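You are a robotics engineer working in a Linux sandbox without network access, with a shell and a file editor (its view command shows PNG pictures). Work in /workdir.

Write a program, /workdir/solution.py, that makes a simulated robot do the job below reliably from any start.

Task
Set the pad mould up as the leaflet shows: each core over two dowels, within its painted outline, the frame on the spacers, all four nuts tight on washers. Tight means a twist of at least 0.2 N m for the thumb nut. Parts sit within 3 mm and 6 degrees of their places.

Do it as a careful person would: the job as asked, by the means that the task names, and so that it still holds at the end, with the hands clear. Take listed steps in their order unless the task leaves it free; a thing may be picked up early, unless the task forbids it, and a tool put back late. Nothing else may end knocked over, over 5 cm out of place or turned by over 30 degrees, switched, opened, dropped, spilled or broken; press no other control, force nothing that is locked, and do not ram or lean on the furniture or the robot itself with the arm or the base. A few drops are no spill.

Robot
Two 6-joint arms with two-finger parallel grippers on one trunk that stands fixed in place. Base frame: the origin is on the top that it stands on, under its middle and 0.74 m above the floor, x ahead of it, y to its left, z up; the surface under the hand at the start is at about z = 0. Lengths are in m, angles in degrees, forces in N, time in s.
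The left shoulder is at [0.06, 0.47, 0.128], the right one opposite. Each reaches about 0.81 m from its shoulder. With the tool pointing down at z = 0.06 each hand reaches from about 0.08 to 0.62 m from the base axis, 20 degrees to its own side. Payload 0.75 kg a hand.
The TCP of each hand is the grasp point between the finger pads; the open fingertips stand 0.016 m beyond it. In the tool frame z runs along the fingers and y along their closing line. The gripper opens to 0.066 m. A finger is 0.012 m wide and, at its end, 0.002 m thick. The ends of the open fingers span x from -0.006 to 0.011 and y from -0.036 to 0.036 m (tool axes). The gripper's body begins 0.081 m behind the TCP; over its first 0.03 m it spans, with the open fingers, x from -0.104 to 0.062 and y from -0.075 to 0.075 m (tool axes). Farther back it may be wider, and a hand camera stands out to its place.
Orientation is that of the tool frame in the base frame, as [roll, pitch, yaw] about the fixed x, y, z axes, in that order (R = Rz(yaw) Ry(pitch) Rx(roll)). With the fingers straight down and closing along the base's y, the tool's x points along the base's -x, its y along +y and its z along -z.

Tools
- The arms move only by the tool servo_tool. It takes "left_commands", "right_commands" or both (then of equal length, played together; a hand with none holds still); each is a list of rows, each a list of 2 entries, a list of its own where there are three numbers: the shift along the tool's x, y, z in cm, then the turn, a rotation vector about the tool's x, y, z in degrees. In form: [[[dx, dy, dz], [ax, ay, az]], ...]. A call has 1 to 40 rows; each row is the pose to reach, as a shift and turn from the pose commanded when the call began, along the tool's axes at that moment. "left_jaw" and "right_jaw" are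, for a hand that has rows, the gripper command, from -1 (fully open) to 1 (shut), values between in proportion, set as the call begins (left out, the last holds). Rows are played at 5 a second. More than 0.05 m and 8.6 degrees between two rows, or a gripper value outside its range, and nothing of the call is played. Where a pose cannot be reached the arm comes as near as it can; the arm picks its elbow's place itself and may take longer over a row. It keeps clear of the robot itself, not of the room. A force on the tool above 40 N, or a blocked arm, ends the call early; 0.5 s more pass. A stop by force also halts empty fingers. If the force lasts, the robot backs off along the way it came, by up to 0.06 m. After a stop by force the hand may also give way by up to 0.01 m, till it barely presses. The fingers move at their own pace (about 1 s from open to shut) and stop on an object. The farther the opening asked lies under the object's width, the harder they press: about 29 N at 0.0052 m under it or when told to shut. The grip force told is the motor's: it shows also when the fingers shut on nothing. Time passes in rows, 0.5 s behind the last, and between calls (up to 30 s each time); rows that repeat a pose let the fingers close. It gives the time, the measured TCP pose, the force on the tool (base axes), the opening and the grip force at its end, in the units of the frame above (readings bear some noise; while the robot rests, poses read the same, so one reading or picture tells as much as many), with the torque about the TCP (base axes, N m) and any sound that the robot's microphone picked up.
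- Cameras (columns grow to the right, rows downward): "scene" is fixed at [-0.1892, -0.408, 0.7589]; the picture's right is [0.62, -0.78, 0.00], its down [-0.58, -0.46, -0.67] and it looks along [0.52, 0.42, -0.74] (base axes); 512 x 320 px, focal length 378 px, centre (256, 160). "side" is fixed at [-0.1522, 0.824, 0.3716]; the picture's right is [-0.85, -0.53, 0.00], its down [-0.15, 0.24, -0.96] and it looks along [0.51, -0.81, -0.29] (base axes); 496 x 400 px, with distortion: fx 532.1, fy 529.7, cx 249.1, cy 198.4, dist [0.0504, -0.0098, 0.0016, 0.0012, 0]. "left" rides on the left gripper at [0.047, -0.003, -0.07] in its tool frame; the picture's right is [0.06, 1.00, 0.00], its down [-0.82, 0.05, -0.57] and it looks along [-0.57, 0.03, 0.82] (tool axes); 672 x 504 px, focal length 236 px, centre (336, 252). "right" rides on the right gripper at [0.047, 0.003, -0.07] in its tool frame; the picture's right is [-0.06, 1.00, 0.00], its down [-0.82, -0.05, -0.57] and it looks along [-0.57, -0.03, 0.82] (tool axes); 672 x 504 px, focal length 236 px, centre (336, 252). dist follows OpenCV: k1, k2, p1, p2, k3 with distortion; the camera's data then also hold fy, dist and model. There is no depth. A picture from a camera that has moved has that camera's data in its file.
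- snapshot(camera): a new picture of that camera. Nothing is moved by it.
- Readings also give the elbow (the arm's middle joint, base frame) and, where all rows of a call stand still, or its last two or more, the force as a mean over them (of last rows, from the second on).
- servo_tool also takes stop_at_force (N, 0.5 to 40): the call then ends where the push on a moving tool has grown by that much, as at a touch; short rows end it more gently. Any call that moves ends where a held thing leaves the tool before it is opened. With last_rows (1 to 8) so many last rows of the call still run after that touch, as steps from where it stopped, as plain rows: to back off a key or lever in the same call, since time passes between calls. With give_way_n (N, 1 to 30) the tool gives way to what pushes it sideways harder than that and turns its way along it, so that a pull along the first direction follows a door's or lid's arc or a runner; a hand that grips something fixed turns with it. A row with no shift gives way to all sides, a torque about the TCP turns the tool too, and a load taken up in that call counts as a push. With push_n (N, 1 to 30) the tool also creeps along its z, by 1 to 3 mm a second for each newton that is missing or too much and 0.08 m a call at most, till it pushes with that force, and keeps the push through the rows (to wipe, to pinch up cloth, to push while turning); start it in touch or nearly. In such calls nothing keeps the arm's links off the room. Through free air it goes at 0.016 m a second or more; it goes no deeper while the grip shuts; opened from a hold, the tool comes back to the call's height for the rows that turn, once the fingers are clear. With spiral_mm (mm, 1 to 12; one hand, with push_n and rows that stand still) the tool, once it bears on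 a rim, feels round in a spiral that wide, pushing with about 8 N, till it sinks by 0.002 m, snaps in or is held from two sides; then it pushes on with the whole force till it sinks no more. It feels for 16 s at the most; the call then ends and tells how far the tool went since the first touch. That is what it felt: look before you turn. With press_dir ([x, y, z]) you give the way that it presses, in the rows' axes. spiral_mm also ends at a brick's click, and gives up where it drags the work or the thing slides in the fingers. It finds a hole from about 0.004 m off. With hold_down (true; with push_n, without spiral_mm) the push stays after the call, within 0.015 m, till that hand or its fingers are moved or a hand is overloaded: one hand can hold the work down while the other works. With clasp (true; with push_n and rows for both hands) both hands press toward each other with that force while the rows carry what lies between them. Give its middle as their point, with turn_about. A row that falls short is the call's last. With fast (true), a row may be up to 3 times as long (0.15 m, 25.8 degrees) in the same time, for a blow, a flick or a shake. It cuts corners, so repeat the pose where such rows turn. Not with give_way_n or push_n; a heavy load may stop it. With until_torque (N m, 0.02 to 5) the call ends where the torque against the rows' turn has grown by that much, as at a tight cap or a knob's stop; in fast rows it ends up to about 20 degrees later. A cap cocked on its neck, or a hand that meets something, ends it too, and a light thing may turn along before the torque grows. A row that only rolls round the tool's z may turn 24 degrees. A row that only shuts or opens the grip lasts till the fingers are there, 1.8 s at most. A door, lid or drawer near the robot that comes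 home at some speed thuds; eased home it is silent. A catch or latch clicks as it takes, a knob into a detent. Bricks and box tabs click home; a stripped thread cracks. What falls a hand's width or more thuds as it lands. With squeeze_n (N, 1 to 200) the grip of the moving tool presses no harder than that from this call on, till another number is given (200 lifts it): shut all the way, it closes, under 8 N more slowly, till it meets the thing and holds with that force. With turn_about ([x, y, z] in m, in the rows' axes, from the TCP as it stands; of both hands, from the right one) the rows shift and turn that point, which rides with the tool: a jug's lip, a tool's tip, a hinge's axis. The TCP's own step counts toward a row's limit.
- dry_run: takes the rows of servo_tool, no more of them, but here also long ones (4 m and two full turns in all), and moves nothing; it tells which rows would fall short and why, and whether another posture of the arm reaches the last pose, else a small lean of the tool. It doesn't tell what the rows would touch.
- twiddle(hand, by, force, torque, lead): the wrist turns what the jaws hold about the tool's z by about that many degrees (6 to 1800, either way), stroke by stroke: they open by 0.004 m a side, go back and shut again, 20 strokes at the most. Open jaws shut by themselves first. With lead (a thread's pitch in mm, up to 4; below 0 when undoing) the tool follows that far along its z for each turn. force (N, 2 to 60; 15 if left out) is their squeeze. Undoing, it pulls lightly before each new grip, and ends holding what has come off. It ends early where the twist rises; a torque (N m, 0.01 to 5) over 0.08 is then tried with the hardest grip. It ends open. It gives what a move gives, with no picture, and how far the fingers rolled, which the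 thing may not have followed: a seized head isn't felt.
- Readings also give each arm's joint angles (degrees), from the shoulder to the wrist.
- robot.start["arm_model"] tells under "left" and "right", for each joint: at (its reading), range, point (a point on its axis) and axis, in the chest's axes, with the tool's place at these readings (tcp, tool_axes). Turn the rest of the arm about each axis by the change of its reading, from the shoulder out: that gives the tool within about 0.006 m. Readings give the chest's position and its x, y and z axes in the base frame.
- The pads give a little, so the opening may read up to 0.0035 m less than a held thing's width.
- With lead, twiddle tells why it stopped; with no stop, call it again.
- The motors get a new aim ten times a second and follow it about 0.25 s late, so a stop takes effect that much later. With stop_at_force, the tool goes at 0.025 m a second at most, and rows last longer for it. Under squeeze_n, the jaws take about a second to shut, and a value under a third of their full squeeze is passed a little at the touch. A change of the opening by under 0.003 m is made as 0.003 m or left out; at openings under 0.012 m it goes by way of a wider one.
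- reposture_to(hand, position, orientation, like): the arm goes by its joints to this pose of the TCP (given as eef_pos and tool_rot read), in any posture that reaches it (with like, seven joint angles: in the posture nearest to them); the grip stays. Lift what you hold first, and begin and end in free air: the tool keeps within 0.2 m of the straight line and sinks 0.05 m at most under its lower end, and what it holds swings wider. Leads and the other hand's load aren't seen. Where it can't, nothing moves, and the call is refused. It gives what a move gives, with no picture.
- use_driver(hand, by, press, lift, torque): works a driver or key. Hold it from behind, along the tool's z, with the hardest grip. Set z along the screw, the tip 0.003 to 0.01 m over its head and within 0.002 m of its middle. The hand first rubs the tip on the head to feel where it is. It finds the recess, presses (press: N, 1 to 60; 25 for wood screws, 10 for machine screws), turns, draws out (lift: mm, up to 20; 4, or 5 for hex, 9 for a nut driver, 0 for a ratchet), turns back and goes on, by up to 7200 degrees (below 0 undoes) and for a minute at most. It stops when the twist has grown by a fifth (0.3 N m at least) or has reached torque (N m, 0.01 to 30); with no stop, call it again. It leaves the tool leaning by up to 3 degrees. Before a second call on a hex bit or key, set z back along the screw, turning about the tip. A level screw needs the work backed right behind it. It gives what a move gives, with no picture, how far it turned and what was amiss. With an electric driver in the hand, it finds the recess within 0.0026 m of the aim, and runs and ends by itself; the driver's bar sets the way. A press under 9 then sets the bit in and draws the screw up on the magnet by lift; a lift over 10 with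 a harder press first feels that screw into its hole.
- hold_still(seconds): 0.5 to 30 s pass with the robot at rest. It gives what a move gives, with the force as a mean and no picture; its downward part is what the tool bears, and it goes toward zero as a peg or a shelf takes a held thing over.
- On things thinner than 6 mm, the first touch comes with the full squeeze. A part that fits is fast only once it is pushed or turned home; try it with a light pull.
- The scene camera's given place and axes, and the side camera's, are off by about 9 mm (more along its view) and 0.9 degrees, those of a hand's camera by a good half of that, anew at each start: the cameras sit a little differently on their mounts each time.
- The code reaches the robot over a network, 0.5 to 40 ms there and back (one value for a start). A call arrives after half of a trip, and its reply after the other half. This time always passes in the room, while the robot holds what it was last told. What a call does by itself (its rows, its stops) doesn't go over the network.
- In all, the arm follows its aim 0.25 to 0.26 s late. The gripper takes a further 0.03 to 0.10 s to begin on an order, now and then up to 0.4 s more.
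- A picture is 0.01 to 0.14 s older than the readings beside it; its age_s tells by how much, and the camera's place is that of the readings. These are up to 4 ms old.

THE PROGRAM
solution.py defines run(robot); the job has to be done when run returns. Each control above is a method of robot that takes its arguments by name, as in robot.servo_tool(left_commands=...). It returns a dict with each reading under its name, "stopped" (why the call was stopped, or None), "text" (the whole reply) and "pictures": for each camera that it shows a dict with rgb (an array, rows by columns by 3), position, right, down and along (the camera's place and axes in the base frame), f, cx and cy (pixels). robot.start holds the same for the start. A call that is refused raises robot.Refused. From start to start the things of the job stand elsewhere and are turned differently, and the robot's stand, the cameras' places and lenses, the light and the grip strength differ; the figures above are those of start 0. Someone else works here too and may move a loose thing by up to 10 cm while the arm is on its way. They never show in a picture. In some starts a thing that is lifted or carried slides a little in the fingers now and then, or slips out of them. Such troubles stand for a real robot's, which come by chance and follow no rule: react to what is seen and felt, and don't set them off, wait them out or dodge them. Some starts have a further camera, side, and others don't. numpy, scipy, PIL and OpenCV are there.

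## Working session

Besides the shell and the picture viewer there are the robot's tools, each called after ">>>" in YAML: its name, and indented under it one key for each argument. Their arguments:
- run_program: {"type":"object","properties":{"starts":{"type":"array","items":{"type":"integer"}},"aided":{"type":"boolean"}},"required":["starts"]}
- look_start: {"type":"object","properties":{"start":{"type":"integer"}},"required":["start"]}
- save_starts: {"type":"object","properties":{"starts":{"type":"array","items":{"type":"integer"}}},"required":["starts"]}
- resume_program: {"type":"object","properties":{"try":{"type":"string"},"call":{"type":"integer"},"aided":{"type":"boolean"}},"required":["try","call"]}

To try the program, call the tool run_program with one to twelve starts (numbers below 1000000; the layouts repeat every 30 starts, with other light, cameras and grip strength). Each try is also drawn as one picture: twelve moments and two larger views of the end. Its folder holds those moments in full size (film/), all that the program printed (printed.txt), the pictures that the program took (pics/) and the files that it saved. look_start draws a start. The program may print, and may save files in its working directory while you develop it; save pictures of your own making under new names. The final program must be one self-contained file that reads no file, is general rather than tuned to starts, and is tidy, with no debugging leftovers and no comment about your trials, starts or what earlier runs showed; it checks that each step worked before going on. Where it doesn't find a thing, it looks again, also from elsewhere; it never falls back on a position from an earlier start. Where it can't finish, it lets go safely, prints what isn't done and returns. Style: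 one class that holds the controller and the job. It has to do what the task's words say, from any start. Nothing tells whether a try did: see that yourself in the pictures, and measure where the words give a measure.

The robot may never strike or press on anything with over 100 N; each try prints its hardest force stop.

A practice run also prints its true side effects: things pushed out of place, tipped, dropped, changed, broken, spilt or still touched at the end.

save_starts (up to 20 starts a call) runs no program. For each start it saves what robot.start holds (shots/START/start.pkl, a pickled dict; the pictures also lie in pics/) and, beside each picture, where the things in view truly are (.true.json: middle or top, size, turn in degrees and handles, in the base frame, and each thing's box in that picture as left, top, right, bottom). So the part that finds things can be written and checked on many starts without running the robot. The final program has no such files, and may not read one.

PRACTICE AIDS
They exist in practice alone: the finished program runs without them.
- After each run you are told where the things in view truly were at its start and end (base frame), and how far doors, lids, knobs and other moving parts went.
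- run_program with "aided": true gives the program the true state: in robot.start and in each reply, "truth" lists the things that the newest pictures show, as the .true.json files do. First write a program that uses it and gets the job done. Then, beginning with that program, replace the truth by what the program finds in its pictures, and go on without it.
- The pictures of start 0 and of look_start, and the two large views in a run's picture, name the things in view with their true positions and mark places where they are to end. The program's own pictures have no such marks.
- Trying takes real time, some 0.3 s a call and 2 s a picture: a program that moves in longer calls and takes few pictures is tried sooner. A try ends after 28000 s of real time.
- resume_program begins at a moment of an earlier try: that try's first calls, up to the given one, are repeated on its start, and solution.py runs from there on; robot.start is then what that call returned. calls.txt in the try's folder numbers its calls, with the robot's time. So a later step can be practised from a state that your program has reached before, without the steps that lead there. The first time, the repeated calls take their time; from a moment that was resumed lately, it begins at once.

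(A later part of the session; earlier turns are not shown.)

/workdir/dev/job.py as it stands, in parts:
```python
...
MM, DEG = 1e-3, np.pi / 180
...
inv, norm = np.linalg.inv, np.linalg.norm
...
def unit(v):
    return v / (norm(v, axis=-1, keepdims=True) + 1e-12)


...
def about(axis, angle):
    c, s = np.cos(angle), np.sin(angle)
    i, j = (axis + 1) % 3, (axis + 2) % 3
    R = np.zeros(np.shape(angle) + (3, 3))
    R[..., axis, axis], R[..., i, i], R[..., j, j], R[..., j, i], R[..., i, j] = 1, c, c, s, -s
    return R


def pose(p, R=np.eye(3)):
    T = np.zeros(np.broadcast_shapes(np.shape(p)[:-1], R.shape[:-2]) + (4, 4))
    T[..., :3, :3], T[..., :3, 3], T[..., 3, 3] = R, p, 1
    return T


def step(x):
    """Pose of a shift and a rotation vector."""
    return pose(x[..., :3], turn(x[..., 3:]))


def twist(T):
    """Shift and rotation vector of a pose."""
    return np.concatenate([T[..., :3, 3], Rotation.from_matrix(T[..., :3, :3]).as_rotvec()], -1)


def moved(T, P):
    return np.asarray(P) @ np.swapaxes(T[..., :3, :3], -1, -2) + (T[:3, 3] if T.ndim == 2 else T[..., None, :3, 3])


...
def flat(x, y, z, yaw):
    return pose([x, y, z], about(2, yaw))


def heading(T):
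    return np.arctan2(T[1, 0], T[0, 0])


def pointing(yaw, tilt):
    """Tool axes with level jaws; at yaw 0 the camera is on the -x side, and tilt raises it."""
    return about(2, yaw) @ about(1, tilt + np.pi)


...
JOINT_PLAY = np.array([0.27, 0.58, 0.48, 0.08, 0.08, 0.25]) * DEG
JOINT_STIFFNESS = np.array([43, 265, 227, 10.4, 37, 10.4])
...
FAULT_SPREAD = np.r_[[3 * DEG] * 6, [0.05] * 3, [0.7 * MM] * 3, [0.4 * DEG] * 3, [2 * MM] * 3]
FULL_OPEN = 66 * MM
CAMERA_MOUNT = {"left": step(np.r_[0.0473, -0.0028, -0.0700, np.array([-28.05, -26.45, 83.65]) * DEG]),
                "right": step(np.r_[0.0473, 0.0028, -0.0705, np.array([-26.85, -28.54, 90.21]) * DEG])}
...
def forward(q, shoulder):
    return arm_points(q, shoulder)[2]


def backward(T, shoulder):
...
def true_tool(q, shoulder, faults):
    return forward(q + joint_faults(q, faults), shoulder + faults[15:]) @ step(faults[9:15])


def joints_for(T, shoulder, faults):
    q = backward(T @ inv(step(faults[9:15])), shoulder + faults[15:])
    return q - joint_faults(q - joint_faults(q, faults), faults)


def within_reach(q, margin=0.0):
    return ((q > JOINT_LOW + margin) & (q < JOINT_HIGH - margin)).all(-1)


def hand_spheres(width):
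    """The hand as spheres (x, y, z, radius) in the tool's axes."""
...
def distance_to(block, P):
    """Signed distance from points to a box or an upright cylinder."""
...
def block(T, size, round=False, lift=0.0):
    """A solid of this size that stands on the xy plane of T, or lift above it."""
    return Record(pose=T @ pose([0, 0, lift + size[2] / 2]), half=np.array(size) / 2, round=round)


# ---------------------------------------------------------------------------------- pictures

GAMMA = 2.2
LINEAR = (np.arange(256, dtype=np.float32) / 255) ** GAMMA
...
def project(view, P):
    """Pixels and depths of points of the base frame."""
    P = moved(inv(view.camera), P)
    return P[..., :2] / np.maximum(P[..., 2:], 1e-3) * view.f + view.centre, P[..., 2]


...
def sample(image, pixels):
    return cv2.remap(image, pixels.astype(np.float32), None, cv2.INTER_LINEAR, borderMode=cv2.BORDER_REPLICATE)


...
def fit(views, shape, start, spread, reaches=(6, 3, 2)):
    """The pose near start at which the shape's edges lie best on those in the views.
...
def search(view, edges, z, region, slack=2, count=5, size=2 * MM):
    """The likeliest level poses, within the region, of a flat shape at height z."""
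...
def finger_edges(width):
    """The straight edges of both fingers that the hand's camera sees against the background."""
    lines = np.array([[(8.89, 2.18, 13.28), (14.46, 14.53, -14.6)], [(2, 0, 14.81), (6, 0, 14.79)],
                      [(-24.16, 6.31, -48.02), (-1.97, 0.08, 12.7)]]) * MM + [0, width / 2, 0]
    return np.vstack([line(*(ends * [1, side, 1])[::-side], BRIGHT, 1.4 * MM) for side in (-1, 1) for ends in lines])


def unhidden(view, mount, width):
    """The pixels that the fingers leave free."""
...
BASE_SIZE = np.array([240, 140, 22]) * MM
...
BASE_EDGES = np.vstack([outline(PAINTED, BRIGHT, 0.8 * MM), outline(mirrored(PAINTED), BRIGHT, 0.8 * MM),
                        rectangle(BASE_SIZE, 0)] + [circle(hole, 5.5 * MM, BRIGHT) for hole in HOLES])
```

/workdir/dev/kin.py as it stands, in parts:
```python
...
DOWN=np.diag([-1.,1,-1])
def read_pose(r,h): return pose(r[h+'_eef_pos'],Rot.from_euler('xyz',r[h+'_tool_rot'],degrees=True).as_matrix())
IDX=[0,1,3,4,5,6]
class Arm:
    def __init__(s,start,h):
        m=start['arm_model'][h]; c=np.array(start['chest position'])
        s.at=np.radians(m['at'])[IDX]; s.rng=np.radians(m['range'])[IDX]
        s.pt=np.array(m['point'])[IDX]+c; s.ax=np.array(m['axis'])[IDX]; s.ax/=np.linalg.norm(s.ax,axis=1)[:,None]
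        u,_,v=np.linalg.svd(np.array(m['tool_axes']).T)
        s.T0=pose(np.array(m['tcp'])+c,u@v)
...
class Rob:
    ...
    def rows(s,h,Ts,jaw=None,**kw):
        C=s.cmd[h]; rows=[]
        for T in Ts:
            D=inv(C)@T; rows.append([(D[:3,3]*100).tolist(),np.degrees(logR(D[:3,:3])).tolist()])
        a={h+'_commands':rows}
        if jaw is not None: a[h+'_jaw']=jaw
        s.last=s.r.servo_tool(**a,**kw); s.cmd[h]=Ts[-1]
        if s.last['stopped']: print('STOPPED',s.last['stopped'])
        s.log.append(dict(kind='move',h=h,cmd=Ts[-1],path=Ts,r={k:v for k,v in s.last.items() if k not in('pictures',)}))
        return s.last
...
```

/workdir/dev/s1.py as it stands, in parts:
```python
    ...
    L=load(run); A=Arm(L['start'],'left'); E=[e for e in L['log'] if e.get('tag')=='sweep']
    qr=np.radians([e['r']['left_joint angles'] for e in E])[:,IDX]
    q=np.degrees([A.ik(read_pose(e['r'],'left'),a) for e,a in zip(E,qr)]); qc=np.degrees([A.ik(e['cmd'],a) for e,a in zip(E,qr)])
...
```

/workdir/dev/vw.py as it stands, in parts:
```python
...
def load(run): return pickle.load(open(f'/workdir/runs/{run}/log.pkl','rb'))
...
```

```bash
cd /workdir/src; cat > d_job.py <<'E'


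# ---------------------------------------------------------------------------------- the job

class Trouble(Exception):
    """A step went wrong."""


class MouldSetter:
    """Drives both arms and does the job."""

    def __init__(self, robot):
        self.robot = robot
        self.left, self.right = self.arms = [self.new_arm(name) for name in ("left", "right")]
        self.read(robot.start)
        for arm in self.arms:
            arm.aim = forward(arm.q, arm.shoulder)
        self.base = None
        self.marks = []
        self.fixtures = {"table": block(pose([0, 0, -1]), (4, 4, 1)),
                         "pole": block(pose([-0.01, 0, 0]), (0.12, 0.12, 0.6), round=True),
                         "leaflet": block(pose([0.45, 0.1, 0], about(1, 30 * DEG)) @ pose([0.1, 0, 0]), (0.2, 0.6, 0.3))}

    def new_arm(self, name):
        start = self.robot.start
        return Record(name=name, side=1 if name == "left" else -1,
                      shoulder=np.add(start["arm_model"][name]["point"][1], start["chest position"]),
                      mount=CAMERA_MOUNT[name], faults=np.zeros(len(FAULT_SPREAD)), load=None,
                      lag=np.c_[np.zeros(6), JOINT_PLAY], lag_spread=np.tile(np.diag([0.5, 0.1]) ** 2, (6, 1, 1)))

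    # ------------------------------------------------------------------------------ moving

    def read(self, reply):
        self.reply = reply
        for arm in self.arms:
            axes = Rotation.from_euler("xyz", reply[arm.name + "_tool_rot"], degrees=True).as_matrix()
            arm.q = backward(pose(reply[arm.name + "_eef_pos"], axes), arm.shoulder)
            arm.width = reply[arm.name + "_width"]

    def tool(self, arm, q=None):
        return true_tool(arm.q if q is None else q, arm.shoulder, arm.faults)

    def joints(self, arm, T):
        return joints_for(T, arm.shoulder, arm.faults)

    def send(self, arm, aims, **options):
        """Plays commanded tool poses, one a row. Tells whether all of them ran."""
        for first in range(0, len(aims), 40):
            part = aims[first:first + 40]
            rows = (twist(inv(arm.aim) @ part).reshape(-1, 2, 3) * [[100], [1 / DEG]]).tolist()
            self.read(self.robot.servo_tool(**{arm.name + "_commands": rows}, **options))
            arm.aim = part[-1]
            if self.reply["stopped"]:
                arm.aim = forward(arm.q, arm.shoulder)
                return False
        return True

    def drive(self, arm, path, press=0.0, rest=0):
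        """Follows a path of joint angles, leading each joint by its sag and by its friction's play.

        press is a downward force that is built up along the way.
        """
        begin = arm.q
        steps = np.diff(path, axis=0, prepend=[begin])
        sense = np.clip(steps / (np.abs(steps).max(1, keepdims=True) + 1e-9)
                        * np.abs(path[-1] - begin).max() / (0.08 * DEG), -1, 1)
        aims = path + arm.lag[:, 0] + arm.lag[:, 1] * sense
        if press:
            rise = (self.tool(arm, path[-1] + 1e-4 * np.eye(6))[:, 2, 3] - self.tool(arm, path[-1])[2, 3]) / 1e-4
            aims -= np.linspace(0, press, len(path) + 1)[1:, None] * rise / JOINT_STIFFNESS
        aims = forward(np.vstack([aims] + [aims[-1]] * rest), arm.shoulder)
        done = self.send(arm, aims)
        return done, begin

    def learn_lag(self, arm, begin, sense):
        """Updates each joint's sag and play from where a free move has left it."""
        travelled = (arm.q - begin) / DEG
        lag = backward(arm.aim, arm.shoulder) - arm.q
        for j in range(6):
            spread = arm.lag_spread[j]
            spread[0, 0] += min(0.03 + 0.03 * norm(travelled), 0.5) ** 2
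            if abs(travelled[j]) > 0.15 and abs(sense[j]) > 0.5:
                h = np.array([1, np.sign(sense[j])])
                gain = spread @ h / (h @ spread @ h + min(0.06 + 0.01 * abs(travelled[j]), 0.2) ** 2)
                arm.lag[j] += gain * (lag[j] - h @ arm.lag[j])
                spread -= np.outer(gain, h @ spread)
            else:
                arm.lag[j, 0] = np.clip(arm.lag[j, 0], lag[j] - arm.lag[j, 1], lag[j] + arm.lag[j, 1])

    def follow(self, arm, path, rest=0):
        """A move through free air."""
        done, begin = self.drive(arm, path, rest=rest)
        if not done:
            raise Trouble(f"the {arm.name} arm stopped: {self.reply['stopped']}")
        self.learn_lag(arm, begin, np.sign(path[-1] - (path[-2] if len(path) > 1 else begin)))

    def paced(self, arm, path, speed):
        """Points along a path of joint angles, one a row, that start and end gently."""
        T = forward(path, arm.shoulder)
        hops = twist(inv(T[:-1]) @ T[1:])
        rows = np.maximum(norm(hops[:, :3], axis=1) / (0.2 * speed), norm(hops[:, 3:], axis=1) / (min(speed, 0.16) * 45 * DEG))
        rows = np.r_[0, np.cumsum(rows + 1e-9)]
        n = int(np.ceil(rows[-1] + min(rows[-1], 2)))
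        beat = np.minimum(np.minimum(np.arange(n) + 1, n - np.arange(n)), 2) - 0.5
        beat = np.minimum(beat, 1) * np.where(np.arange(n) == n - 1, 0.6, 1)
        at = np.cumsum(beat) / beat.sum() * rows[-1]
        return np.stack([np.interp(at, rows, joint) for joint in path.T], 1)

    def straight(self, arm, goal):
        """Joint angles along the straight line from the tool to a pose."""
        T = self.tool(arm)
        return self.joints(arm, T @ step(np.linspace(0, 1, 12)[:, None] * twist(inv(T) @ goal)))

    def glide(self, arm, goal, speed=0.08, rest=0):
        self.follow(arm, self.paced(arm, self.straight(arm, goal), speed), rest)

    def settle(self, arm, goal, tolerance=0.6 * MM, point=(0, 0, 0), tries=5):
        """Nudges the arm till a point of the tool is level with its place at the goal. Gives the miss."""
        for k in range(tries + 1):
            miss = moved(self.tool(arm), point) - moved(goal, point)
            if k == tries or (norm(miss[:2]) < tolerance and abs(miss[2]) < 2 * tolerance):
                return miss
            self.glide(arm, goal, 0.02, rest=1)

    def grip(self, arm, width, **options):
        jaw = {arm.name + "_jaw": float(np.clip(1 - 2 * width / FULL_OPEN, -1, 1))}
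        self.send(arm, arm.aim[None], **jaw, **options)

    def obstacles(self, ignore=()):
        return list(self.fixtures.values())

    def clearance(self, T, spheres, blocks):
        """The least gap between spheres that ride with the tool, at each pose T, and the blocks."""
        centres = moved(T, spheres[:, :3])
        low, high = centres.min((0, 1)) - 0.08, centres.max((0, 1)) + 0.08
        gap = np.full(len(T), 0.04)
        for solid in blocks:
            extent = np.abs(solid.pose[:3, :3]) @ solid.half
            if (solid.pose[:3, 3] + extent > low).all() and (solid.pose[:3, 3] - extent < high).all():
                gap = np.minimum(gap, (distance_to(solid, centres) - spheres[:, 3]).min(1))
        return gap

    def travel(self, arm, goal, speed=0.16):
        """Goes to a pose by the lowest arch that keeps the hand and its load clear of everything."""
        end, spheres, blocks = self.joints(arm, goal), hand_spheres(arm.width), self.obstacles()
        if arm.load is not None:
            spheres = np.vstack([spheres, arm.load.spheres])
        s, options = np.linspace(0, 1, 41), []
        for height in (0, 0.03, 0.06, 0.1, 0.15):
            ramp = 0.25 if height else 0
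            across = np.clip((s - 0.6 * ramp) / (1 - 1.2 * ramp), 0, 1)
            path = arm.q + across[:, None] * (end - arm.q)
            arch = height * np.minimum(np.minimum(s, 1 - s) / 0.25, 1)
            path[:, 1] -= arch / np.maximum(norm(forward(path, arm.shoulder)[:, :2, 3] - arm.shoulder[:2], axis=1), 0.3)
            gap = self.clearance(self.tool(arm, path), spheres, blocks)
            wanted = np.minimum(np.minimum(gap[0] - 2 * MM + 0.05 * s, gap[-1] - 2 * MM + 0.05 * (1 - s)), 0.022)
            options.append(((gap - wanted).min(), path))
            if options[-1][0] >= 0:
                break
        self.follow(arm, self.paced(arm, max(options, key=lambda option: option[0])[1], speed), rest=1)

    def park(self, arm):
        self.travel(arm, pose([0.35, arm.side * 0.42, 0.17], pointing(0, 0)))

    # ------------------------------------------------------------------------------ looking

    def view_of(self, arm, picture):
        view = Record(arm=arm, q=arm.q, width=arm.width, rgb=picture["rgb"], linear=LINEAR[picture["rgb"]],
                      f=picture["f"], centre=np.array([picture["cx"], picture["cy"]]) - 0.5)
        return self.placed(view)

    def placed(self, view):
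        view.camera = self.tool(view.arm, view.q) @ view.arm.mount
        view.free = unhidden(view, view.arm.mount, view.width)
        return view

    def look(self, arm):
        return self.view_of(arm, self.robot.snapshot(camera=arm.name)["pictures"][arm.name])

    def facing(self, arm, point, distance, axes):
        """Tool poses with these axes that show the point in the free part of the picture."""
        ray = arm.mount[:3, :3] @ unit(np.array([0, -0.58, 1]))
        return pose(point - axes @ (arm.mount[:3, 3] + distance * ray), axes)

    def find_mount(self, arm, views):
        """Finds where the camera sits on the hand, from the outline of the open fingers."""
        nominal = CAMERA_MOUNT[arm.name]
        edges = finger_edges(FULL_OPEN)
        edges[:, :3], edges[:, 3:6] = moved(inv(nominal), edges[:, :3]), edges[:, 3:6] @ nominal[:3, :3]
        rgb = np.mean([view.rgb for view in views], 0).astype(np.uint8)
        view = Record(rgb=rgb, linear=LINEAR[rgb], f=views[0].f, centre=views[0].centre, camera=np.eye(4),
                      free=np.pad(np.ones(np.array(rgb.shape[:2]) - 8, bool), 4))
        shade = cv2.GaussianBlur(np.minimum(view.linear.mean(2) ** (1 / GAMMA), 0.3), (0, 0), 2)
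        shifts, few = np.mgrid[-16:17, -16:17, -16:17].reshape(3, -1).T[::2] * MM, edges[::3]
        normals = unit(project(view, few[:, :3] + 1e-4 * few[:, 3:6])[0] - project(view, few[:, :3])[0])[:, ::-1] * [-1, 1]
        pixels = project(view, few[:, :3] + shifts[:, None])[0]
        score = (sample(shade, pixels + 3 * normals) - sample(shade, pixels - 3 * normals)).sum(1)
        fits = []
        for _ in range(4):
            shift = shifts[np.argmax(score)]
            score[norm(shifts - shift, axis=1) < 4 * MM] = -np.inf
            fits.append(fit([view], lambda eye: edges, pose(shift), [5 * MM] * 3 + [0.5 * DEG] * 3, (6, 4, 3, 2, 2)))
        arm.mount = nominal @ inv(max(fits, key=lambda found: found.score).pose)

    def find_flat(self, view, edges, guess, z, region, loose):
        """A flat thing's pose in one view: near the guess if it is there, else anywhere in the region."""
        spread = [0.03] * 3 + [0.2] * 3 if loose else [0.01, 0.01, 3 * MM, 0.01, 0.01, 0.1]
        if guess is not None:
            found = fit([view], lambda eye: edges, guess, spread, (8, 5, 3, 2))
            if found.count > 60 and found.share > 0.75:
                return found
        fits = [fit([view], lambda eye: edges, T, spread, (12, 8, 5, 3, 2, 2))
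                for T in search(view, edges, z, region, 3 if loose else 2)]
        return max((found for found in fits if found.count > 100 and found.share > 0.7),
                   key=lambda found: found.count, default=None)

    def mark(self, view, thing, found):
        """Notes a sighting of a level thing, for the arms' calibration."""
        spread = inv(found.information + np.diag([1e2] * 3 + [1] * 3)) * 0.3 + np.diag([0.4 * MM] * 3 + [0.1 * DEG] * 3) ** 2
        self.marks.append(Record(arm=view.arm, q=view.q, thing=thing, seen=inv(view.camera) @ found.pose,
                                 weight=inv(np.linalg.cholesky(spread))))

    def calibrate(self):
        """Fits the faults of both arms' readings, and the places of the things sighted, to the sightings."""
        things = list({id(mark.thing): mark.thing for mark in self.marks}.values())
        n, sets = len(FAULT_SPREAD), []
        for k, arm in enumerate(self.arms):
            marks = [mark for mark in self.marks if mark.arm is arm]
            if marks:
                sets.append((k, arm, np.array([m.q for m in marks]), np.array([arm.mount @ m.seen for m in marks]),
                             np.array([m.weight for m in marks]),
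                             [[thing is m.thing for thing in things].index(True) for m in marks]))

        def places(x):
            x = x[2 * n:].reshape(-1, 3) * 0.01
            return pose(np.c_[x[:, :2], [thing.pose[2, 3] for thing in things]], about(2, x[:, 2] * 10))

        def misfit(x):
            T, misses = places(x), [x[:2 * n]]
            for k, arm, q, seen, weight, index in sets:
                tool = true_tool(q, arm.shoulder, x[k * n:k * n + n] * FAULT_SPREAD)
                miss = (weight @ twist(inv(tool @ seen) @ T[index])[..., None])[..., 0]
                misses.append((miss / (1 + (miss ** 2).sum(1, keepdims=True) / 50) ** 0.4).ravel())
            return np.concatenate(misses)

        x = np.concatenate([arm.faults / FAULT_SPREAD for arm in self.arms]
                           + [[*thing.pose[:2, 3] / 0.01, heading(thing.pose) * 10] for thing in things])
        x = least_squares(misfit, x, method="lm", ftol=1e-4).x
        for k, arm in enumerate(self.arms):
            arm.faults = x[k * n:k * n + n] * FAULT_SPREAD
        for thing, T in zip(things, places(x)):
            thing.pose = T

    def sight_base(self, view, loose):
        guess = self.base.pose if self.base else None
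        found = self.find_flat(view, BASE_EDGES, guess, BASE_SIZE[2], (0.05, 0.5, -0.15, 0.3), loose)
        if found:
            T = found.pose
            if guess is None or (not loose and norm(twist(inv(guess) @ T)[[0, 1, 5]] * [1, 1, 0.1]) > 0.012):
                self.base = Record(pose=flat(*T[:2, 3], BASE_SIZE[2], heading(T)))
            self.mark(view, self.base, found)
            self.calibrate()
        return found

    def tour(self, arm, count):
        """Looks at the base from postures that differ widely, to calibrate the arm."""
        yaw, tilt, side = np.array(np.meshgrid(np.arange(0, 360, 20), [-30, -15, 0, 15, 30], [-22, 0, 22])).reshape(3, -1) * DEG
        axes = pointing(yaw, tilt) @ about(0, side)
        poses = np.concatenate([self.facing(arm, self.base.pose[:3, 3], d, axes) for d in (0.2, 0.26)])
        q = self.joints(arm, poses)
        good = within_reach(q, 10 * DEG) & (np.abs(q[:, 5]) < 125 * DEG)
        good &= self.clearance(poses, hand_spheres(FULL_OPEN), self.obstacles()) > 0.035
        poses, q = poses[good], q[good] * [2, 2, 1.5, 1, 1, 0.6]
        chosen = [int(np.argmax(poses[:, 2, 3] - 0.5 * poses[:, 2, 2] - 0.1 * np.abs(q[:, 5])))]
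        while len(chosen) < count:
            chosen.append(int(np.argmax(norm(q[:, None] - q[chosen], axis=2).min(1))))
        here, views = chosen[0], []
        while chosen:
            here = min(chosen, key=lambda k: norm(q[k] - q[here]))
            chosen.remove(here)
            self.travel(arm, poses[here])
            views.append(self.look(arm))
            self.sight_base(views[-1], sum(mark.arm is arm for mark in self.marks) < 3)
        return views

    def get_bearings(self):
        first = [self.view_of(arm, self.robot.start["pictures"][arm.name]) for arm in self.arms]
        for view in first:
            self.find_mount(view.arm, [view])
        self.park(self.right)
        if not self.sight_base(self.placed(first[0]), True):
            raise Trouble("the mould base wasn't found")
        self.views = []
        for arm, view in zip(self.arms, first):
            views = self.tour(arm, 8)
            self.find_mount(arm, views + [view])
            self.calibrate()
            self.park(arm)
            self.views += views
E
cat > ../dev/mk.sh <<'E'
cd /workdir/src; cat [a-z]_*.py > ../dev/job.py
E
sh ../dev/mk.sh; cd ..; cat > dev/dbg.py <<'E'
"""debug wrapper: logs calls and views"""
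import pickle, time, sys
from job import *
np.set_printoptions(precision=2,suppress=True,linewidth=170)
class Spy:
    def __init__(s,robot): s._r=robot; s.start=robot.start; s.Refused=robot.Refused; s.n=0; s.t=0; s.truth=None; s.press=None
    def __getattr__(s,name):
        f=getattr(s._r,name)
        def g(**kw):
            t=time.time(); r=f(**kw); s.t+=time.time()-t; s.n+=1; s.truth=r.get('truth',s.truth)
            for l in r.get('text','').split('\n'):
                if 'hardest press' in l and l!=s.press: s.press=l; print(s.n,l)
                if 'sound' in l or 'heard' in l: print(s.n,l)
            if r.get('stopped'): print(s.n,name,'STOPPED',r['stopped'])
            return r
        return g
class Debug(MouldSetter):
    def __init__(s,robot):
        s.logv=[]; s.moves=[]; s.tag=''; s.t0=time.time(); super().__init__(Spy(robot))
    def look(s,arm):
        v=super().look(arm); s.logv.append(dict(h=arm.name,q=v.q,width=v.width,camera=v.camera,tag=s.tag,n=s.robot.n,truth=s.robot.truth,png=cv2.imencode('.png',v.rgb)[1])); v.index=len(s.logv)-1; return v
    def follow(s,arm,path,rest=0):
        b=arm.q; super().follow(arm,path,rest)
        s.moves.append(dict(h=arm.name,begin=b,want=path[-1],got=arm.q,aim=backward(arm.aim,arm.shoulder),lag=arm.lag.copy(),n=len(path),tag=s.tag,miss=s.tool(arm)[:3,3]-s.tool(arm,path[-1])[:3,3]))
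    def save(s,**extra):
        pickle.dump(dict(views=s.logv,moves=s.moves,arms={a.name:dict(faults=a.faults,mount=a.mount,shoulder=a.shoulder) for a in s.arms},base=s.base.pose if s.base else None,truth=s.robot.start.get('truth'),**extra),open('log.pkl','wb'))
        print('calls',s.robot.n,'sim',s.reply['time_s'],'real %.0f in calls %.0f'%(time.time()-s.t0,s.robot.t))
E
cat > solution.py <<'E'
import sys; sys.path.insert(0,'/workdir/dev')
from dbg import *
def run(robot):
    J=Debug(robot)
    try:
        J.tag='tour'; J.get_bearings()
        for a in J.arms: print(a.name,sum(m.arm is a for m in J.marks),a.faults[:6]/DEG)
        th={t['name']:t for t in robot.start['truth']}
        print(J.base.pose[:3,3]*1000,heading(J.base.pose)/DEG,th['mould base']['centre'],th['mould base']['yaw'])
        a=J.left
        for name in ('left pad core','right pad core','clamp frame'):
            J.tag=name; c=np.array(th[name]['centre'])*[1,1,0]+[0,0,.015]
            yaw,tilt=np.array(np.meshgrid(np.arange(-180,180,45),[-35,0,25])).reshape(2,-1)*DEG
            P=J.facing(a,c,.16 if 'core' in name else .2,pointing(yaw,tilt)); q=J.joints(a,P)
            ok=within_reach(q,5*DEG)&(q[:,1]>-20*DEG)&(J.clearance(P,hand_spheres(FULL_OPEN),J.obstacles())>.035)
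            I=np.where(ok)[0]; I=I[np.argsort(q[I,5])][::2]
            for i in I: J.travel(a,P[i]); J.look(a)
        J.tag='leaf'
        for y in (.25,.05): J.travel(a,pose([.36,y,.2],pointing(0,-15*DEG))); J.look(a)
        J.park(a); a=J.right; J.tag='parts'
        for x,y,yaw in ((.42,-.28,0),(.42,-.1,0),(.32,-.08,0),(.32,-.28,0),(.22,-.25,0),(.2,-.08,0),(.25,-.08,90),(.25,-.2,90),(.28,-.3,90),(.4,-.3,90),(.4,-.2,90),(.4,-.08,90)):
            J.travel(a,pose([x,y,.13],pointing(yaw*DEG,10*DEG))); J.look(a)
        J.park(a)
    finally: J.save()
E
```

```text
(no output)
```

>>> run_program:
  starts: [15,0]
  aided: true

```text
start 15: the program crashed; ended at 37 s after 18 calls; force stops 0; side effects: none; picture: runs/008_start15/film.png
truly, at the start (base frame, m): mould base middle [0.285, 0.089, 0.029], turned -91.0 degrees; left pad core middle [0.269, 0.327, 0.026], turned -180.0 degrees; right pad core middle [0.241, 0.431, 0.026], turned -82.0 degrees; clamp frame middle [0.407, 0.395, 0.032], turned -90.0 degrees; dowel pin middle [0.479, -0.272, 0.022], turned -43.0 degrees; spacer sleeve middle [0.413, -0.142, 0.014], turned -143.0 degrees; thick washer middle [0.323, -0.099, 0.018], turned 90.0 degrees; dowel pin middle [0.355, -0.208, 0.022], turned 90.0 degrees; spacer sleeve middle [0.309, -0.06, 0.009], turned 151.0 degrees; thick washer middle [0.323, -0.153, 0.018], turned 90.0 degrees; dowel pin middle [0.487, -0.079, 0.022], turned -42.0 degrees; spacer sleeve middle [0.241, -0.143, 0.014], turned 128.0 degrees; thick washer middle [0.323, -0.207, 0.018], turned 90.0 degrees; dowel pin middle [0.288, -0.13, 0.022], turned 147.0 degrees; spacer sleeve middle [0.396, -0.281, 0.014], turned -61.0 degrees; thick washer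 middle [0.323, -0.261, 0.018], turned 90.0 degrees
truly, at the end (base frame, m): mould base middle [0.285, 0.089, 0.029], turned -91.0 degrees; left pad core middle [0.269, 0.327, 0.026], turned -180.0 degrees; right pad core middle [0.241, 0.431, 0.026], turned -82.0 degrees; clamp frame middle [0.407, 0.395, 0.032], turned -90.0 degrees; dowel pin middle [0.479, -0.272, 0.022], turned -43.0 degrees; spacer sleeve middle [0.413, -0.142, 0.014], turned -143.0 degrees; thick washer middle [0.323, -0.099, 0.018], turned 90.0 degrees; dowel pin middle [0.355, -0.208, 0.022], turned 90.0 degrees; spacer sleeve middle [0.309, -0.06, 0.009], turned 151.0 degrees; thick washer middle [0.323, -0.153, 0.018], turned 90.0 degrees; dowel pin middle [0.487, -0.079, 0.022], turned -42.0 degrees; spacer sleeve middle [0.241, -0.143, 0.014], turned 128.0 degrees; thick washer middle [0.323, -0.207, 0.018], turned 90.0 degrees; dowel pin middle [0.288, -0.13, 0.022], turned 147.0 degrees; spacer sleeve middle [0.396, -0.281, 0.014], turned -61.0 degrees; thick washer middle [0.323, -0.261, 0.018], turned 90.0 degrees
calls 17 sim 36.6 real 19 in calls 17
Traceback (most recent call last):
  File "solution.py", line 6, in run
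    J.tag='tour'; J.get_bearings()
                  ~~~~~~~~~~~~~~^^
  File "/workdir/dev/job.py", line 664, in get_bearings
    self.park(arm)
    ~~~~~~~~~^^^^^
  File "/workdir/dev/job.py", line 529, in park
    self.travel(arm, pose([0.35, arm.side * 0.42, 0.17], pointing(0, 0)))
    ~~~~~~~~~~~^^^^^^^^^^^^^^^^^^^^^^^^^^^^^^^^^^^^^^^^^^^^^^^^^^^^^^^^^^
  File "/workdir/dev/job.py", line 526, in travel
    self.follow(arm, self.paced(arm, max(options, key=lambda option: option[0])[1], speed), rest=1)
    ~~~~~~~~~~~^^^^^^^^^^^^^^^^^^^^^^^^^^^^^^^^^^^^^^^^^^^^^^^^^^^^^^^^^^^^^^^^^^^^^^^^^^^^^^^^^^^^
  File "/workdir/dev/dbg.py", line 23, in follow
    b=arm.q; super().follow(arm,path,rest)
             ~~~~~~~~~~~~~~^^^^^^^^^^^^^^^
  File "/workdir/dev/job.py", line 458, in follow
    done, begin = self.drive(arm, path, rest=rest)
                  ~~~~~~~~~~^^^^^^^^^^^^^^^^^^^^^^
  File "/workdir/dev/job.py", line 438, in drive
    done = self.send(arm, aims)
  File "/workdir/dev/job.py", line 417, in send
    self.read(self.robot.servo_tool(**{arm.name + "_commands": rows}, **options))
              ~~~~~~~~~~~~~~~~~~~~~^^^^^^^^^^^^^^^^^^^^^^^^^^^^^^^^^^^^^^^^^^^^^
  File "/workdir/dev/dbg.py", line 10, in g
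    t=time.time(); r=f(**kw); s.t+=time.time()-t; s.n+=1; s.truth=r.get('truth',s.truth)
                     ~^^^^^^
Refused: row 1 steps farther than a row can; nothing moved

start 0: the program crashed; ended at 55 s after 33 calls; force stops 0; side effects: none; picture: runs/008_start0/film.png
truly, at the start (base frame, m): mould base middle [0.347, 0.07, 0.029], turned -15.0 degrees; left pad core middle [0.27, 0.271, 0.026], turned -7.0 degrees; right pad core middle [0.263, 0.403, 0.026], turned -132.0 degrees; clamp frame middle [0.403, 0.362, 0.032], turned -88.0 degrees; dowel pin middle [0.489, -0.063, 0.014], turned 48.0 degrees; spacer sleeve middle [0.39, -0.062, 0.01], turned 51.0 degrees; thick washer middle [0.323, -0.099, 0.018], turned 90.0 degrees; dowel pin middle [0.467, -0.25, 0.022], turned 172.0 degrees; spacer sleeve middle [0.372, -0.17, 0.014], turned -11.0 degrees; thick washer middle [0.323, -0.153, 0.018], turned 90.0 degrees; dowel pin middle [0.328, -0.312, 0.005], turned 0.0 degrees; spacer sleeve middle [0.508, -0.209, 0.008], turned 104.0 degrees; thick washer middle [0.323, -0.207, 0.018], turned 90.0 degrees; dowel pin middle [0.497, -0.136, 0.014], turned 52.0 degrees; spacer sleeve middle [0.415, -0.243, 0.014], turned 110.0 degrees; thick washer middle [0.323, -0.261, 0.018], turned 90.0 degrees
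truly, at the end (base frame, m): mould base middle [0.347, 0.07, 0.029], turned -15.0 degrees; left pad core middle [0.27, 0.271, 0.026], turned -7.0 degrees; right pad core middle [0.263, 0.403, 0.026], turned -132.0 degrees; clamp frame middle [0.403, 0.362, 0.032], turned -88.0 degrees; dowel pin middle [0.489, -0.063, 0.014], turned 48.0 degrees; spacer sleeve middle [0.39, -0.062, 0.01], turned 51.0 degrees; thick washer middle [0.323, -0.099, 0.018], turned 90.0 degrees; spacer sleeve middle [0.372, -0.17, 0.014], turned -11.0 degrees; thick washer middle [0.323, -0.153, 0.018], turned 90.0 degrees; dowel pin middle [0.328, -0.312, 0.005], turned 0.0 degrees; thick washer middle [0.323, -0.207, 0.018], turned 90.0 degrees; dowel pin middle [0.497, -0.136, 0.014], turned 52.0 degrees; spacer sleeve middle [0.415, -0.243, 0.014], turned 110.0 degrees; thick washer middle [0.323, -0.261, 0.018], turned 90.0 degrees; thumb nut middle [0.259, -0.099, 0.015], turned 90.0 degrees; thumb nut middle [0.154, -0.175, 0.007], turned -70.0 degrees
calls 32 sim 55.3 real 30 in calls 27
Traceback (most recent call last):
  File "solution.py", line 6, in run
    J.tag='tour'; J.get_bearings()
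                  ~~~~~~~~~~~~~~^^
  File "/workdir/dev/job.py", line 661, in get_bearings
    views = self.tour(arm, 8)
  File "/workdir/dev/job.py", line 647, in tour
    self.travel(arm, poses[here])
    ~~~~~~~~~~~^^^^^^^^^^^^^^^^^^
  File "/workdir/dev/job.py", line 526, in travel
    self.follow(arm, self.paced(arm, max(options, key=lambda option: option[0])[1], speed), rest=1)
    ~~~~~~~~~~~^^^^^^^^^^^^^^^^^^^^^^^^^^^^^^^^^^^^^^^^^^^^^^^^^^^^^^^^^^^^^^^^^^^^^^^^^^^^^^^^^^^^
  File "/workdir/dev/dbg.py", line 23, in follow
    b=arm.q; super().follow(arm,path,rest)
             ~~~~~~~~~~~~~~^^^^^^^^^^^^^^^
  File "/workdir/dev/job.py", line 458, in follow
    done, begin = self.drive(arm, path, rest=rest)
                  ~~~~~~~~~~^^^^^^^^^^^^^^^^^^^^^^
  File "/workdir/dev/job.py", line 438, in drive
    done = self.send(arm, aims)
  File "/workdir/dev/job.py", line 417, in send
    self.read(self.robot.servo_tool(**{arm.name + "_commands": rows}, **options))
              ~~~~~~~~~~~~~~~~~~~~~^^^^^^^^^^^^^^^^^^^^^^^^^^^^^^^^^^^^^^^^^^^^^
  File "/workdir/dev/dbg.py", line 10, in g
    t=time.time(); r=f(**kw); s.t+=time.time()-t; s.n+=1; s.truth=r.get('truth',s.truth)
                     ~^^^^^^
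Refused: row 1 steps farther than a row can; nothing moved
```

```bash
cd /workdir/dev; python3 - <<'E'
from dbg import *
for r in ('008_start15','008_start0'):
    L=pickle.load(open(f'../runs/{r}/log.pkl','rb'))
    for m in L['moves']: print(m['h'][0],m['n'],(m['want']/DEG).round(),(m['got']-m['want'])/DEG,m['lag'][:,0]/DEG,m['lag'][:,1]/DEG)
    print(L['arms']['left']['faults']/FAULT_SPREAD,L['base'])
E
ls -la --time-style=full-iso ../runs/008*/log.pkl ../runs/008*/solution.py
```

```text
r 9 [ 10. -11. 113.  -0.  78.  10.] [-0.01  0.03 -0.05  0.44  0.15 -0.1 ] [ 0.   -0.03  0.05 -0.38 -0.14  0.09] [0.27 0.58 0.48 0.09 0.08 0.25]
l 11 [-59.  24.  61.   0.  96.   1.] [-0.07  0.43 -0.32  0.13  0.22  0.09] [ 0.07 -0.39  0.29 -0.13 -0.21 -0.08] [0.27 0.59 0.49 0.08 0.08 0.25]
l 20 [-75.   7.  90.  15.  80. 105.] [-0.25 -0.64  0.91  0.41 -0.6  -0.71] [ 0.29  0.17 -0.51 -0.48  0.32  0.54] [0.27 0.59 0.48 0.08 0.08 0.25]
l 6 [-84. -18. 132.  37.  46.  83.] [  7.4   20.82 -34.8  -18.69  29.21  18.06] [ -6.83 -19.21  30.85  17.13 -26.54 -14.64] [0.27 0.6  0.51 0.08 0.1  2.31]
l 25 [-54. -20. 127.  -4.  39. -23.] [-13.25  -3.3    0.18  17.05  10.43 -26.49] [  4.67 -16.35  30.7    1.87 -35.57   8.21] [1.09 0.6  0.51 1.16 0.1  2.24]
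l 8 [ -75.   -3.  118.   41.   51. -110.] [  4.4   -6.04   3.32 -28.62   0.01  31.2 ] [  0.62 -11.3   27.69  28.49 -35.58 -19.13] [1.32 0.92 0.7  2.73 0.1  2.25]
l 19 [ -27.   -9.  123.  -40.   62. -119.] [-15.08 -10.08   5.99  48.18   3.78 -54.72] [ 13.17  -2.51  22.36 -15.44 -38.84  28.85] [2.01 0.47 0.38 5.19 0.09 2.24]
l 13 [-26.  21.  83. -33.  93. -94.] [  8.18  -2.52  12.22   5.01 -29.36  -4.27] [  6.04  -0.39  12.14 -19.78 -10.15  32.46] [1.96 0.58 0.91 5.2  0.1  2.43]
l 34 [-34.  -8. 115. -38.  64. 117.] [-5.35  9.02 -9.37  0.06 -1.57 -7.53] [ 10.58  -8.04  20.39 -19.83  -8.61  39.02] [1.75 0.92 1.27 5.2  0.1  2.47]
[ 0.   -0.08 -0.04 -0.15 -0.41 -0.9   0.18  0.24  0.06  0.08 -0.28  0.52  0.32 -0.15 -0.12  0.    0.    0.58] [[-0.03  1.    0.    0.29]
 [-1.   -0.03  0.    0.09]
 [ 0.    0.    1.    0.02]
 [ 0.    0.    0.    1.  ]]
r 7 [ 10. -11. 113.  -0.  78.  10.] [-0.17 -0.26  0.36  0.39 -0.26 -0.45] [ 0.15  0.24 -0.33 -0.38  0.24  0.41] [0.27 0.58 0.47 0.07 0.08 0.24]
l 11 [-51.  33.  42.  -5. 105.   9.] [ 0.11  0.43 -0.42 -0.09  0.19 -0.04] [-0.1  -0.4   0.4   0.09 -0.18  0.04] [0.27 0.57 0.47 0.08 0.08 0.25]
l 17 [ -73.   35.   48.   24.  108. -108.] [-0.18 -0.17  0.47  0.24 -0.21  0.19] [ 0.05 -0.24 -0.02 -0.11  0.01 -0.12] [0.26 0.57 0.44 0.06 0.1  0.26]
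l 6 [ -79.    6.   98.   33.   74. -125.] [  2.44  11.19 -19.    -3.93  13.18   6.43] [ -2.3   -9.43  16.43   3.62 -10.91  -5.91] [0.28 1.23 0.5  0.09 0.76 0.3 ]
l 13 [ -42.  -18.  128.  -24.   38. -118.] [ -9.48  -5.27   4.22  21.48   0.35 -30.32] [  5.55  -4.85  12.73 -14.2  -11.21  19.44] [0.77 1.19 0.5  1.2  0.77 1.81]
l 9 [ -22.   16.   86.  -41.   85. -112.] [  2.68  -2.14   4.95  -9.76 -10.03   6.62] [ 3.22 -3.04  8.57 -5.7  -2.74 13.68] [0.75 1.29 0.74 1.14 1.19 1.77]
l 25 [-25.   8.  96. -42.  71.  51.] [-1.51 -0.13 -0.92  2.62 -0.69 -0.61] [ 4.58 -2.92  9.42 -7.97 -2.1  14.22] [0.68 1.29 0.78 1.02 1.17 1.77]
l 22 [-73.  -3. 107.  23.  60. 114.] [ 4.41  5.11 -5.44 -9.51 10.57 16.22] [  0.76  -7.79  14.52   0.3  -12.46  -0.01] [0.7  1.3  0.79 1.06 1.19 1.77]
l 6 [-71.  31.  67.  20.  92. 122.] [ 1.99  4.12 -5.38 -0.8   3.77  2.32] [ -1.19 -11.24  19.02   1.07 -15.61  -2.11] [0.7  1.12 0.56 1.06 1.03 1.88]
l 30 [-10. -11. 113.  -4.  79. -12.] [-11.14 -11.04   9.62   6.03  -3.28 -19.7 ] [  8.08  -1.85  10.84  -3.97 -12.81  14.95] [1.19 0.75 0.24 1.32 0.93 1.84]
r 18 [49. 39. 40. 20. 82.  7.] [ 0.39  1.03 -1.05 -1.34  0.9   0.55] [-0.17 -0.62  0.55  0.78 -0.58 -0.13] [0.25 0.52 0.42 0.07 0.02 0.24]
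r 6 [ 69.  25.  66. -17.  63.  33.] [ 0.07  0.46  0.59  0.23 -0.23  0.01] [-0.23 -1.01  0.06  0.59 -0.39 -0.13] [0.25 0.54 0.39 0.09 0.01 0.24]
r 6 [52. 18. 82. 20. 49. -3.] [-0.11 -0.5   0.34 -0.34 -0.26  0.27] [-0.14 -0.54 -0.24  0.87 -0.16 -0.36] [0.24 0.54 0.39 0.1  0.01 0.25]
r 14 [ 48.  23.  73.  31.  63. -95.] [-0.05 -0.06 -0.37  0.26 -0.11  0.04] [-0.1  -0.49  0.09  0.64 -0.07 -0.4 ] [0.24 0.54 0.37 0.1  0.02 0.25]
r 13 [ 78.  14.  94. -32.  46. -91.] [-1.45  0.71 -0.83  2.98  1.38  0.12] [ 1.11 -1.12  0.79 -1.86 -1.24 -0.51] [0.31 0.57 0.41 0.23 0.07 0.25]
r 6 [ 80.  48.  43. -31.  84. -98.] [ -3.46 -29.64  44.78   1.96 -32.88   6.04] [  4.57  22.68 -35.29  -3.82  25.89  -5.39] [0.31 4.07 4.79 0.23 3.36 1.13]
r 32 [ 81.  42.  41. -37.  90. 113.] [  -4.05  -23.86   47.02    7.99  -39.71 -198.03] [  8.46  36.73 -60.39  -8.57  55.45 142.46] [ 0.36  4.07  5.25  0.3   3.79 22.74]
[-0.57  0.07 -0.08  1.5  -0.48  0.57  0.11  0.37 -0.29  0.17 -0.18  1.27  0.47 -0.14  0.08 -0.03 -0.72  0.66] [[ 0.96  0.28  0.    0.35]
 [-0.28  0.96  0.    0.07]
 [ 0.    0.    1.    0.02]
 [ 0.    0.    0.    1.  ]]
-rw-r--r-- 1 agent agent 6393304 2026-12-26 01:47:13.089483522 +0000 ../runs/008_start0/log.pkl
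-rw-r--r-- 1 agent agent    1430 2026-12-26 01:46:42.570590794 +0000 ../runs/008_start0/solution.py
-rw-r--r-- 1 agent agent 3262132 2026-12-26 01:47:00.708838123 +0000 ../runs/008_start15/log.pkl
-rw-r--r-- 1 agent agent    1430 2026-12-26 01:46:41.208811025 +0000 ../runs/008_start15/solution.py
```

```bash
cd /workdir; cat > solution.py <<'E'
import sys,re; sys.path.insert(0,'/workdir/dev')
from dbg import *
def run(robot):
    J=Debug(robot); out=[]
    J.park(J.right); a=J.left
    def dry(a,Ts):
        rows=(twist(inv(a.aim)@Ts).reshape(-1,2,3)*[[100],[1/DEG]]).tolist()
        r=robot.dry_run(**{a.name+'_commands':rows}); return r
    first=True
    for a in (J.left,J.right):
      for yaw in (0,90,-90,-160,-45,-135,45) if a is J.left else (0,90,160):
        J.travel(a,pose([.32,.2*a.side,.17],pointing(yaw*DEG,0)))
        for z in (.03,.1,.2):
            res=[]
            for y in (-.05,0,.05,.1,.15,.2,.25,.3,.4):
                xs=np.linspace(.3,-.012,40); Ts=pose(np.c_[xs,xs*0+y*a.side,xs*0+z],pointing(yaw*DEG,0))
                r=dry(a,Ts)
                m=re.search(r"row (\d+): ([^;)]*)",r['text'])
                if first and m: print(list(r),r['text'][:900]); first=False
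                res.append('%4d %s'%(xs[int(m[1])-1]*1000,m[2][-4:]) if m else '   -     '); out.append((a.name,yaw,z,y,r['text']))
            print(a.name[0],'%4d'%yaw,z,*res,file=open('map.txt','a'))
      J.park(a)
    a=J.left
    T=pose([.3,.3,.15],pointing(-.5,0)); t=J.reply['time_s']
    for k in range(2):
        r=robot.reposture_to(hand='left',position=T[:3,3].tolist(),orientation=Rotation.from_matrix(T[:3,:3]).as_euler('xyz',degrees=True).tolist(),like=J.reply['left_joint angles']); J.read(r)
        print(r['time_s']-t,r['left_eef_pos'],r['left_tool_rot'],r['left_joint angles'],[l for l in r['text'].split('\n') if not l.startswith(('left_','right_','chest','time'))]); t=r['time_s']
    J.save(out=out)
E
```

```text
(no output)
```

>>> run_program:
  starts: [0]
  aided: true

```text
start 0: the program ran to its end; ended at 52 s after 285 calls; force stops 0; side effects: none; picture: runs/009_start0/film.png
truly, at the start (base frame, m): mould base middle [0.347, 0.07, 0.029], turned -15.0 degrees; left pad core middle [0.27, 0.271, 0.026], turned -7.0 degrees; right pad core middle [0.263, 0.403, 0.026], turned -132.0 degrees; clamp frame middle [0.403, 0.362, 0.032], turned -88.0 degrees; dowel pin middle [0.489, -0.063, 0.014], turned 48.0 degrees; spacer sleeve middle [0.39, -0.062, 0.01], turned 51.0 degrees; thick washer middle [0.323, -0.099, 0.018], turned 90.0 degrees; dowel pin middle [0.467, -0.25, 0.022], turned 172.0 degrees; spacer sleeve middle [0.372, -0.17, 0.014], turned -11.0 degrees; thick washer middle [0.323, -0.153, 0.018], turned 90.0 degrees; dowel pin middle [0.328, -0.312, 0.005], turned 0.0 degrees; spacer sleeve middle [0.508, -0.209, 0.008], turned 104.0 degrees; thick washer middle [0.323, -0.207, 0.018], turned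 90.0 degrees; dowel pin middle [0.497, -0.136, 0.014], turned 52.0 degrees; spacer sleeve middle [0.415, -0.243, 0.014], turned 110.0 degrees; thick washer middle [0.323, -0.261, 0.018], turned 90.0 degrees
truly, at the end (base frame, m): mould base middle [0.347, 0.07, 0.029], turned -15.0 degrees; left pad core middle [0.27, 0.271, 0.026], turned -7.0 degrees; right pad core middle [0.263, 0.403, 0.026], turned -132.0 degrees; clamp frame middle [0.403, 0.362, 0.032], turned -88.0 degrees; dowel pin middle [0.489, -0.063, 0.014], turned 48.0 degrees; spacer sleeve middle [0.39, -0.062, 0.01], turned 51.0 degrees; thick washer middle [0.323, -0.099, 0.018], turned 90.0 degrees; dowel pin middle [0.467, -0.25, 0.022], turned 172.0 degrees; spacer sleeve middle [0.372, -0.17, 0.014], turned -11.0 degrees; thick washer middle [0.323, -0.153, 0.018], turned 90.0 degrees; dowel pin middle [0.328, -0.312, 0.005], turned 0.0 degrees; spacer sleeve middle [0.508, -0.209, 0.008], turned 104.0 degrees; thick washer middle [0.323, -0.207, 0.018], turned 90.0 degrees; dowel pin middle [0.497, -0.136, 0.014], turned 52.0 degrees; spacer sleeve middle [0.415, -0.243, 0.014], turned 110.0 degrees; thick washer middle [0.323, -0.261, 0.018], turned 90.0 degrees
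['stopped', 'text', 'left hand would fall short', 'truth', 'pictures'] left hand would fall short: row 17, 18, 19, 20, 21, 22, 23, 24, 25, 26, 27, 28, 29, 30, 31, 32, 33, 34, 35, 36, 37, 38, 39, 40 (row 17: the arm would meet the robot's body; short by 0.01 m and 0.0 degrees; no clear posture reaches the last pose from here)
1.2000000000000028 [0.2994, 0.301, 0.1487] [-179.9, -0.4, 151.9] [35.1, -9.9, 0.0, 116.4, 0.1, 73.9, 6.9] []
0.6999999999999957 [0.2994, 0.3012, 0.1485] [-180.0, -0.5, 151.8] [35.1, -9.9, 0.0, 116.5, 0.1, 73.9, 6.9] []
calls 13 sim 51.9 real 81 in calls 15
```

```bash
cd /workdir; cat runs/009_start0/map.txt
```

```text
l    0 0.03  172 body  163 body  155 body  139 body  124 body  115 body  107 body   91 body  188 body
l    0 0.1  172 body  163 body  155 body  139 body  131 body  115 body  107 body   91 body  163 body
l    0 0.2  300 ched  163 body  155 body  139 body  131 body  115 body  107 body   91 body   67 body
l   90 0.03  172 body  163 body  155 body  139 body  124 body  115 body  107 body   91 body  219 body
l   90 0.1  172 body  163 body  155 body  139 body  131 body  115 body  107 body   91 body  180 body
l   90 0.2  300 ched  163 body  155 body  139 body  131 body  115 body  107 body   91 body   67 body
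l  -90 0.03  172 body  163 body  155 body  139 body  124 body  115 body  107 body   91 body  219 body
l  -90 0.1  172 body  163 body  155 body  139 body  131 body  115 body  107 body   91 body  188 body
l  -90 0.2  300 ched  163 body  155 body  139 body  131 body  115 body  107 body   91 body   67 body
l -160 0.03  172 body  163 body  155 body  139 body  124 body  115 body  107 body   91 body  204 body
l -160 0.1  172 body  163 body  155 body  139 body  131 body  115 body  107 body   91 body  172 body
l -160 0.2  300 ched  163 body  155 body  139 body  131 body  115 body  107 body   91 body   67 body
l  -45 0.03  172 body  163 body  155 body  139 body  124 body  115 body  107 body   91 body  180 body
l  -45 0.1  172 body  163 body  155 body  139 body  131 body  115 body  107 body   91 body  148 body
l  -45 0.2  300 ched  163 body  155 body  139 body  131 body  115 body  107 body   91 body   67 body
l -135 0.03  172 body  163 body  155 body  139 body  124 body  115 body  107 body   91 body  219 body
l -135 0.1  172 body  163 body  155 body  139 body  131 body  115 body  107 body   91 body  180 body
l -135 0.2  300 ched  163 body  155 body  139 body  131 body  115 body  107 body   91 body   67 body
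l   45 0.03  172 body  163 body  155 body  139 body  124 body  115 body  107 body   91 body  219 body
l   45 0.1  172 body  163 body  155 body  139 body  131 body  115 body  107 body   91 body  188 body
l   45 0.2  300 ched  163 body  155 body  139 body  131 body  115 body  107 body   91 body   67 body
r    0 0.03  172 body  163 body  148 body  139 body  131 body  115 body  107 body   91 body  188 body
r    0 0.1  172 body  163 body  155 body  139 body  131 body  115 body  107 body   91 body  163 body
r    0 0.2  300 ched  163 body  155 body  139 body  131 body  115 body  107 body   91 body   75 body
r   90 0.03  172 body  163 body  148 body  139 body  124 body  115 body  107 body   91 body  219 body
r   90 0.1  172 body  163 body  155 body  139 body  131 body  115 body  107 body   91 body  172 body
r   90 0.2  300 ched  163 body  155 body  139 body  131 body  115 body  107 body   91 body   75 body
r  160 0.03  172 body  163 body  155 body  139 body  124 body  115 body  107 body   91 body  204 body
r  160 0.1  172 body  163 body  155 body  139 body  131 body  115 body  107 body   91 body  163 body
r  160 0.2  300 ched  163 body  155 body  139 body  131 body  115 body  107 body   91 body   75 body
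```

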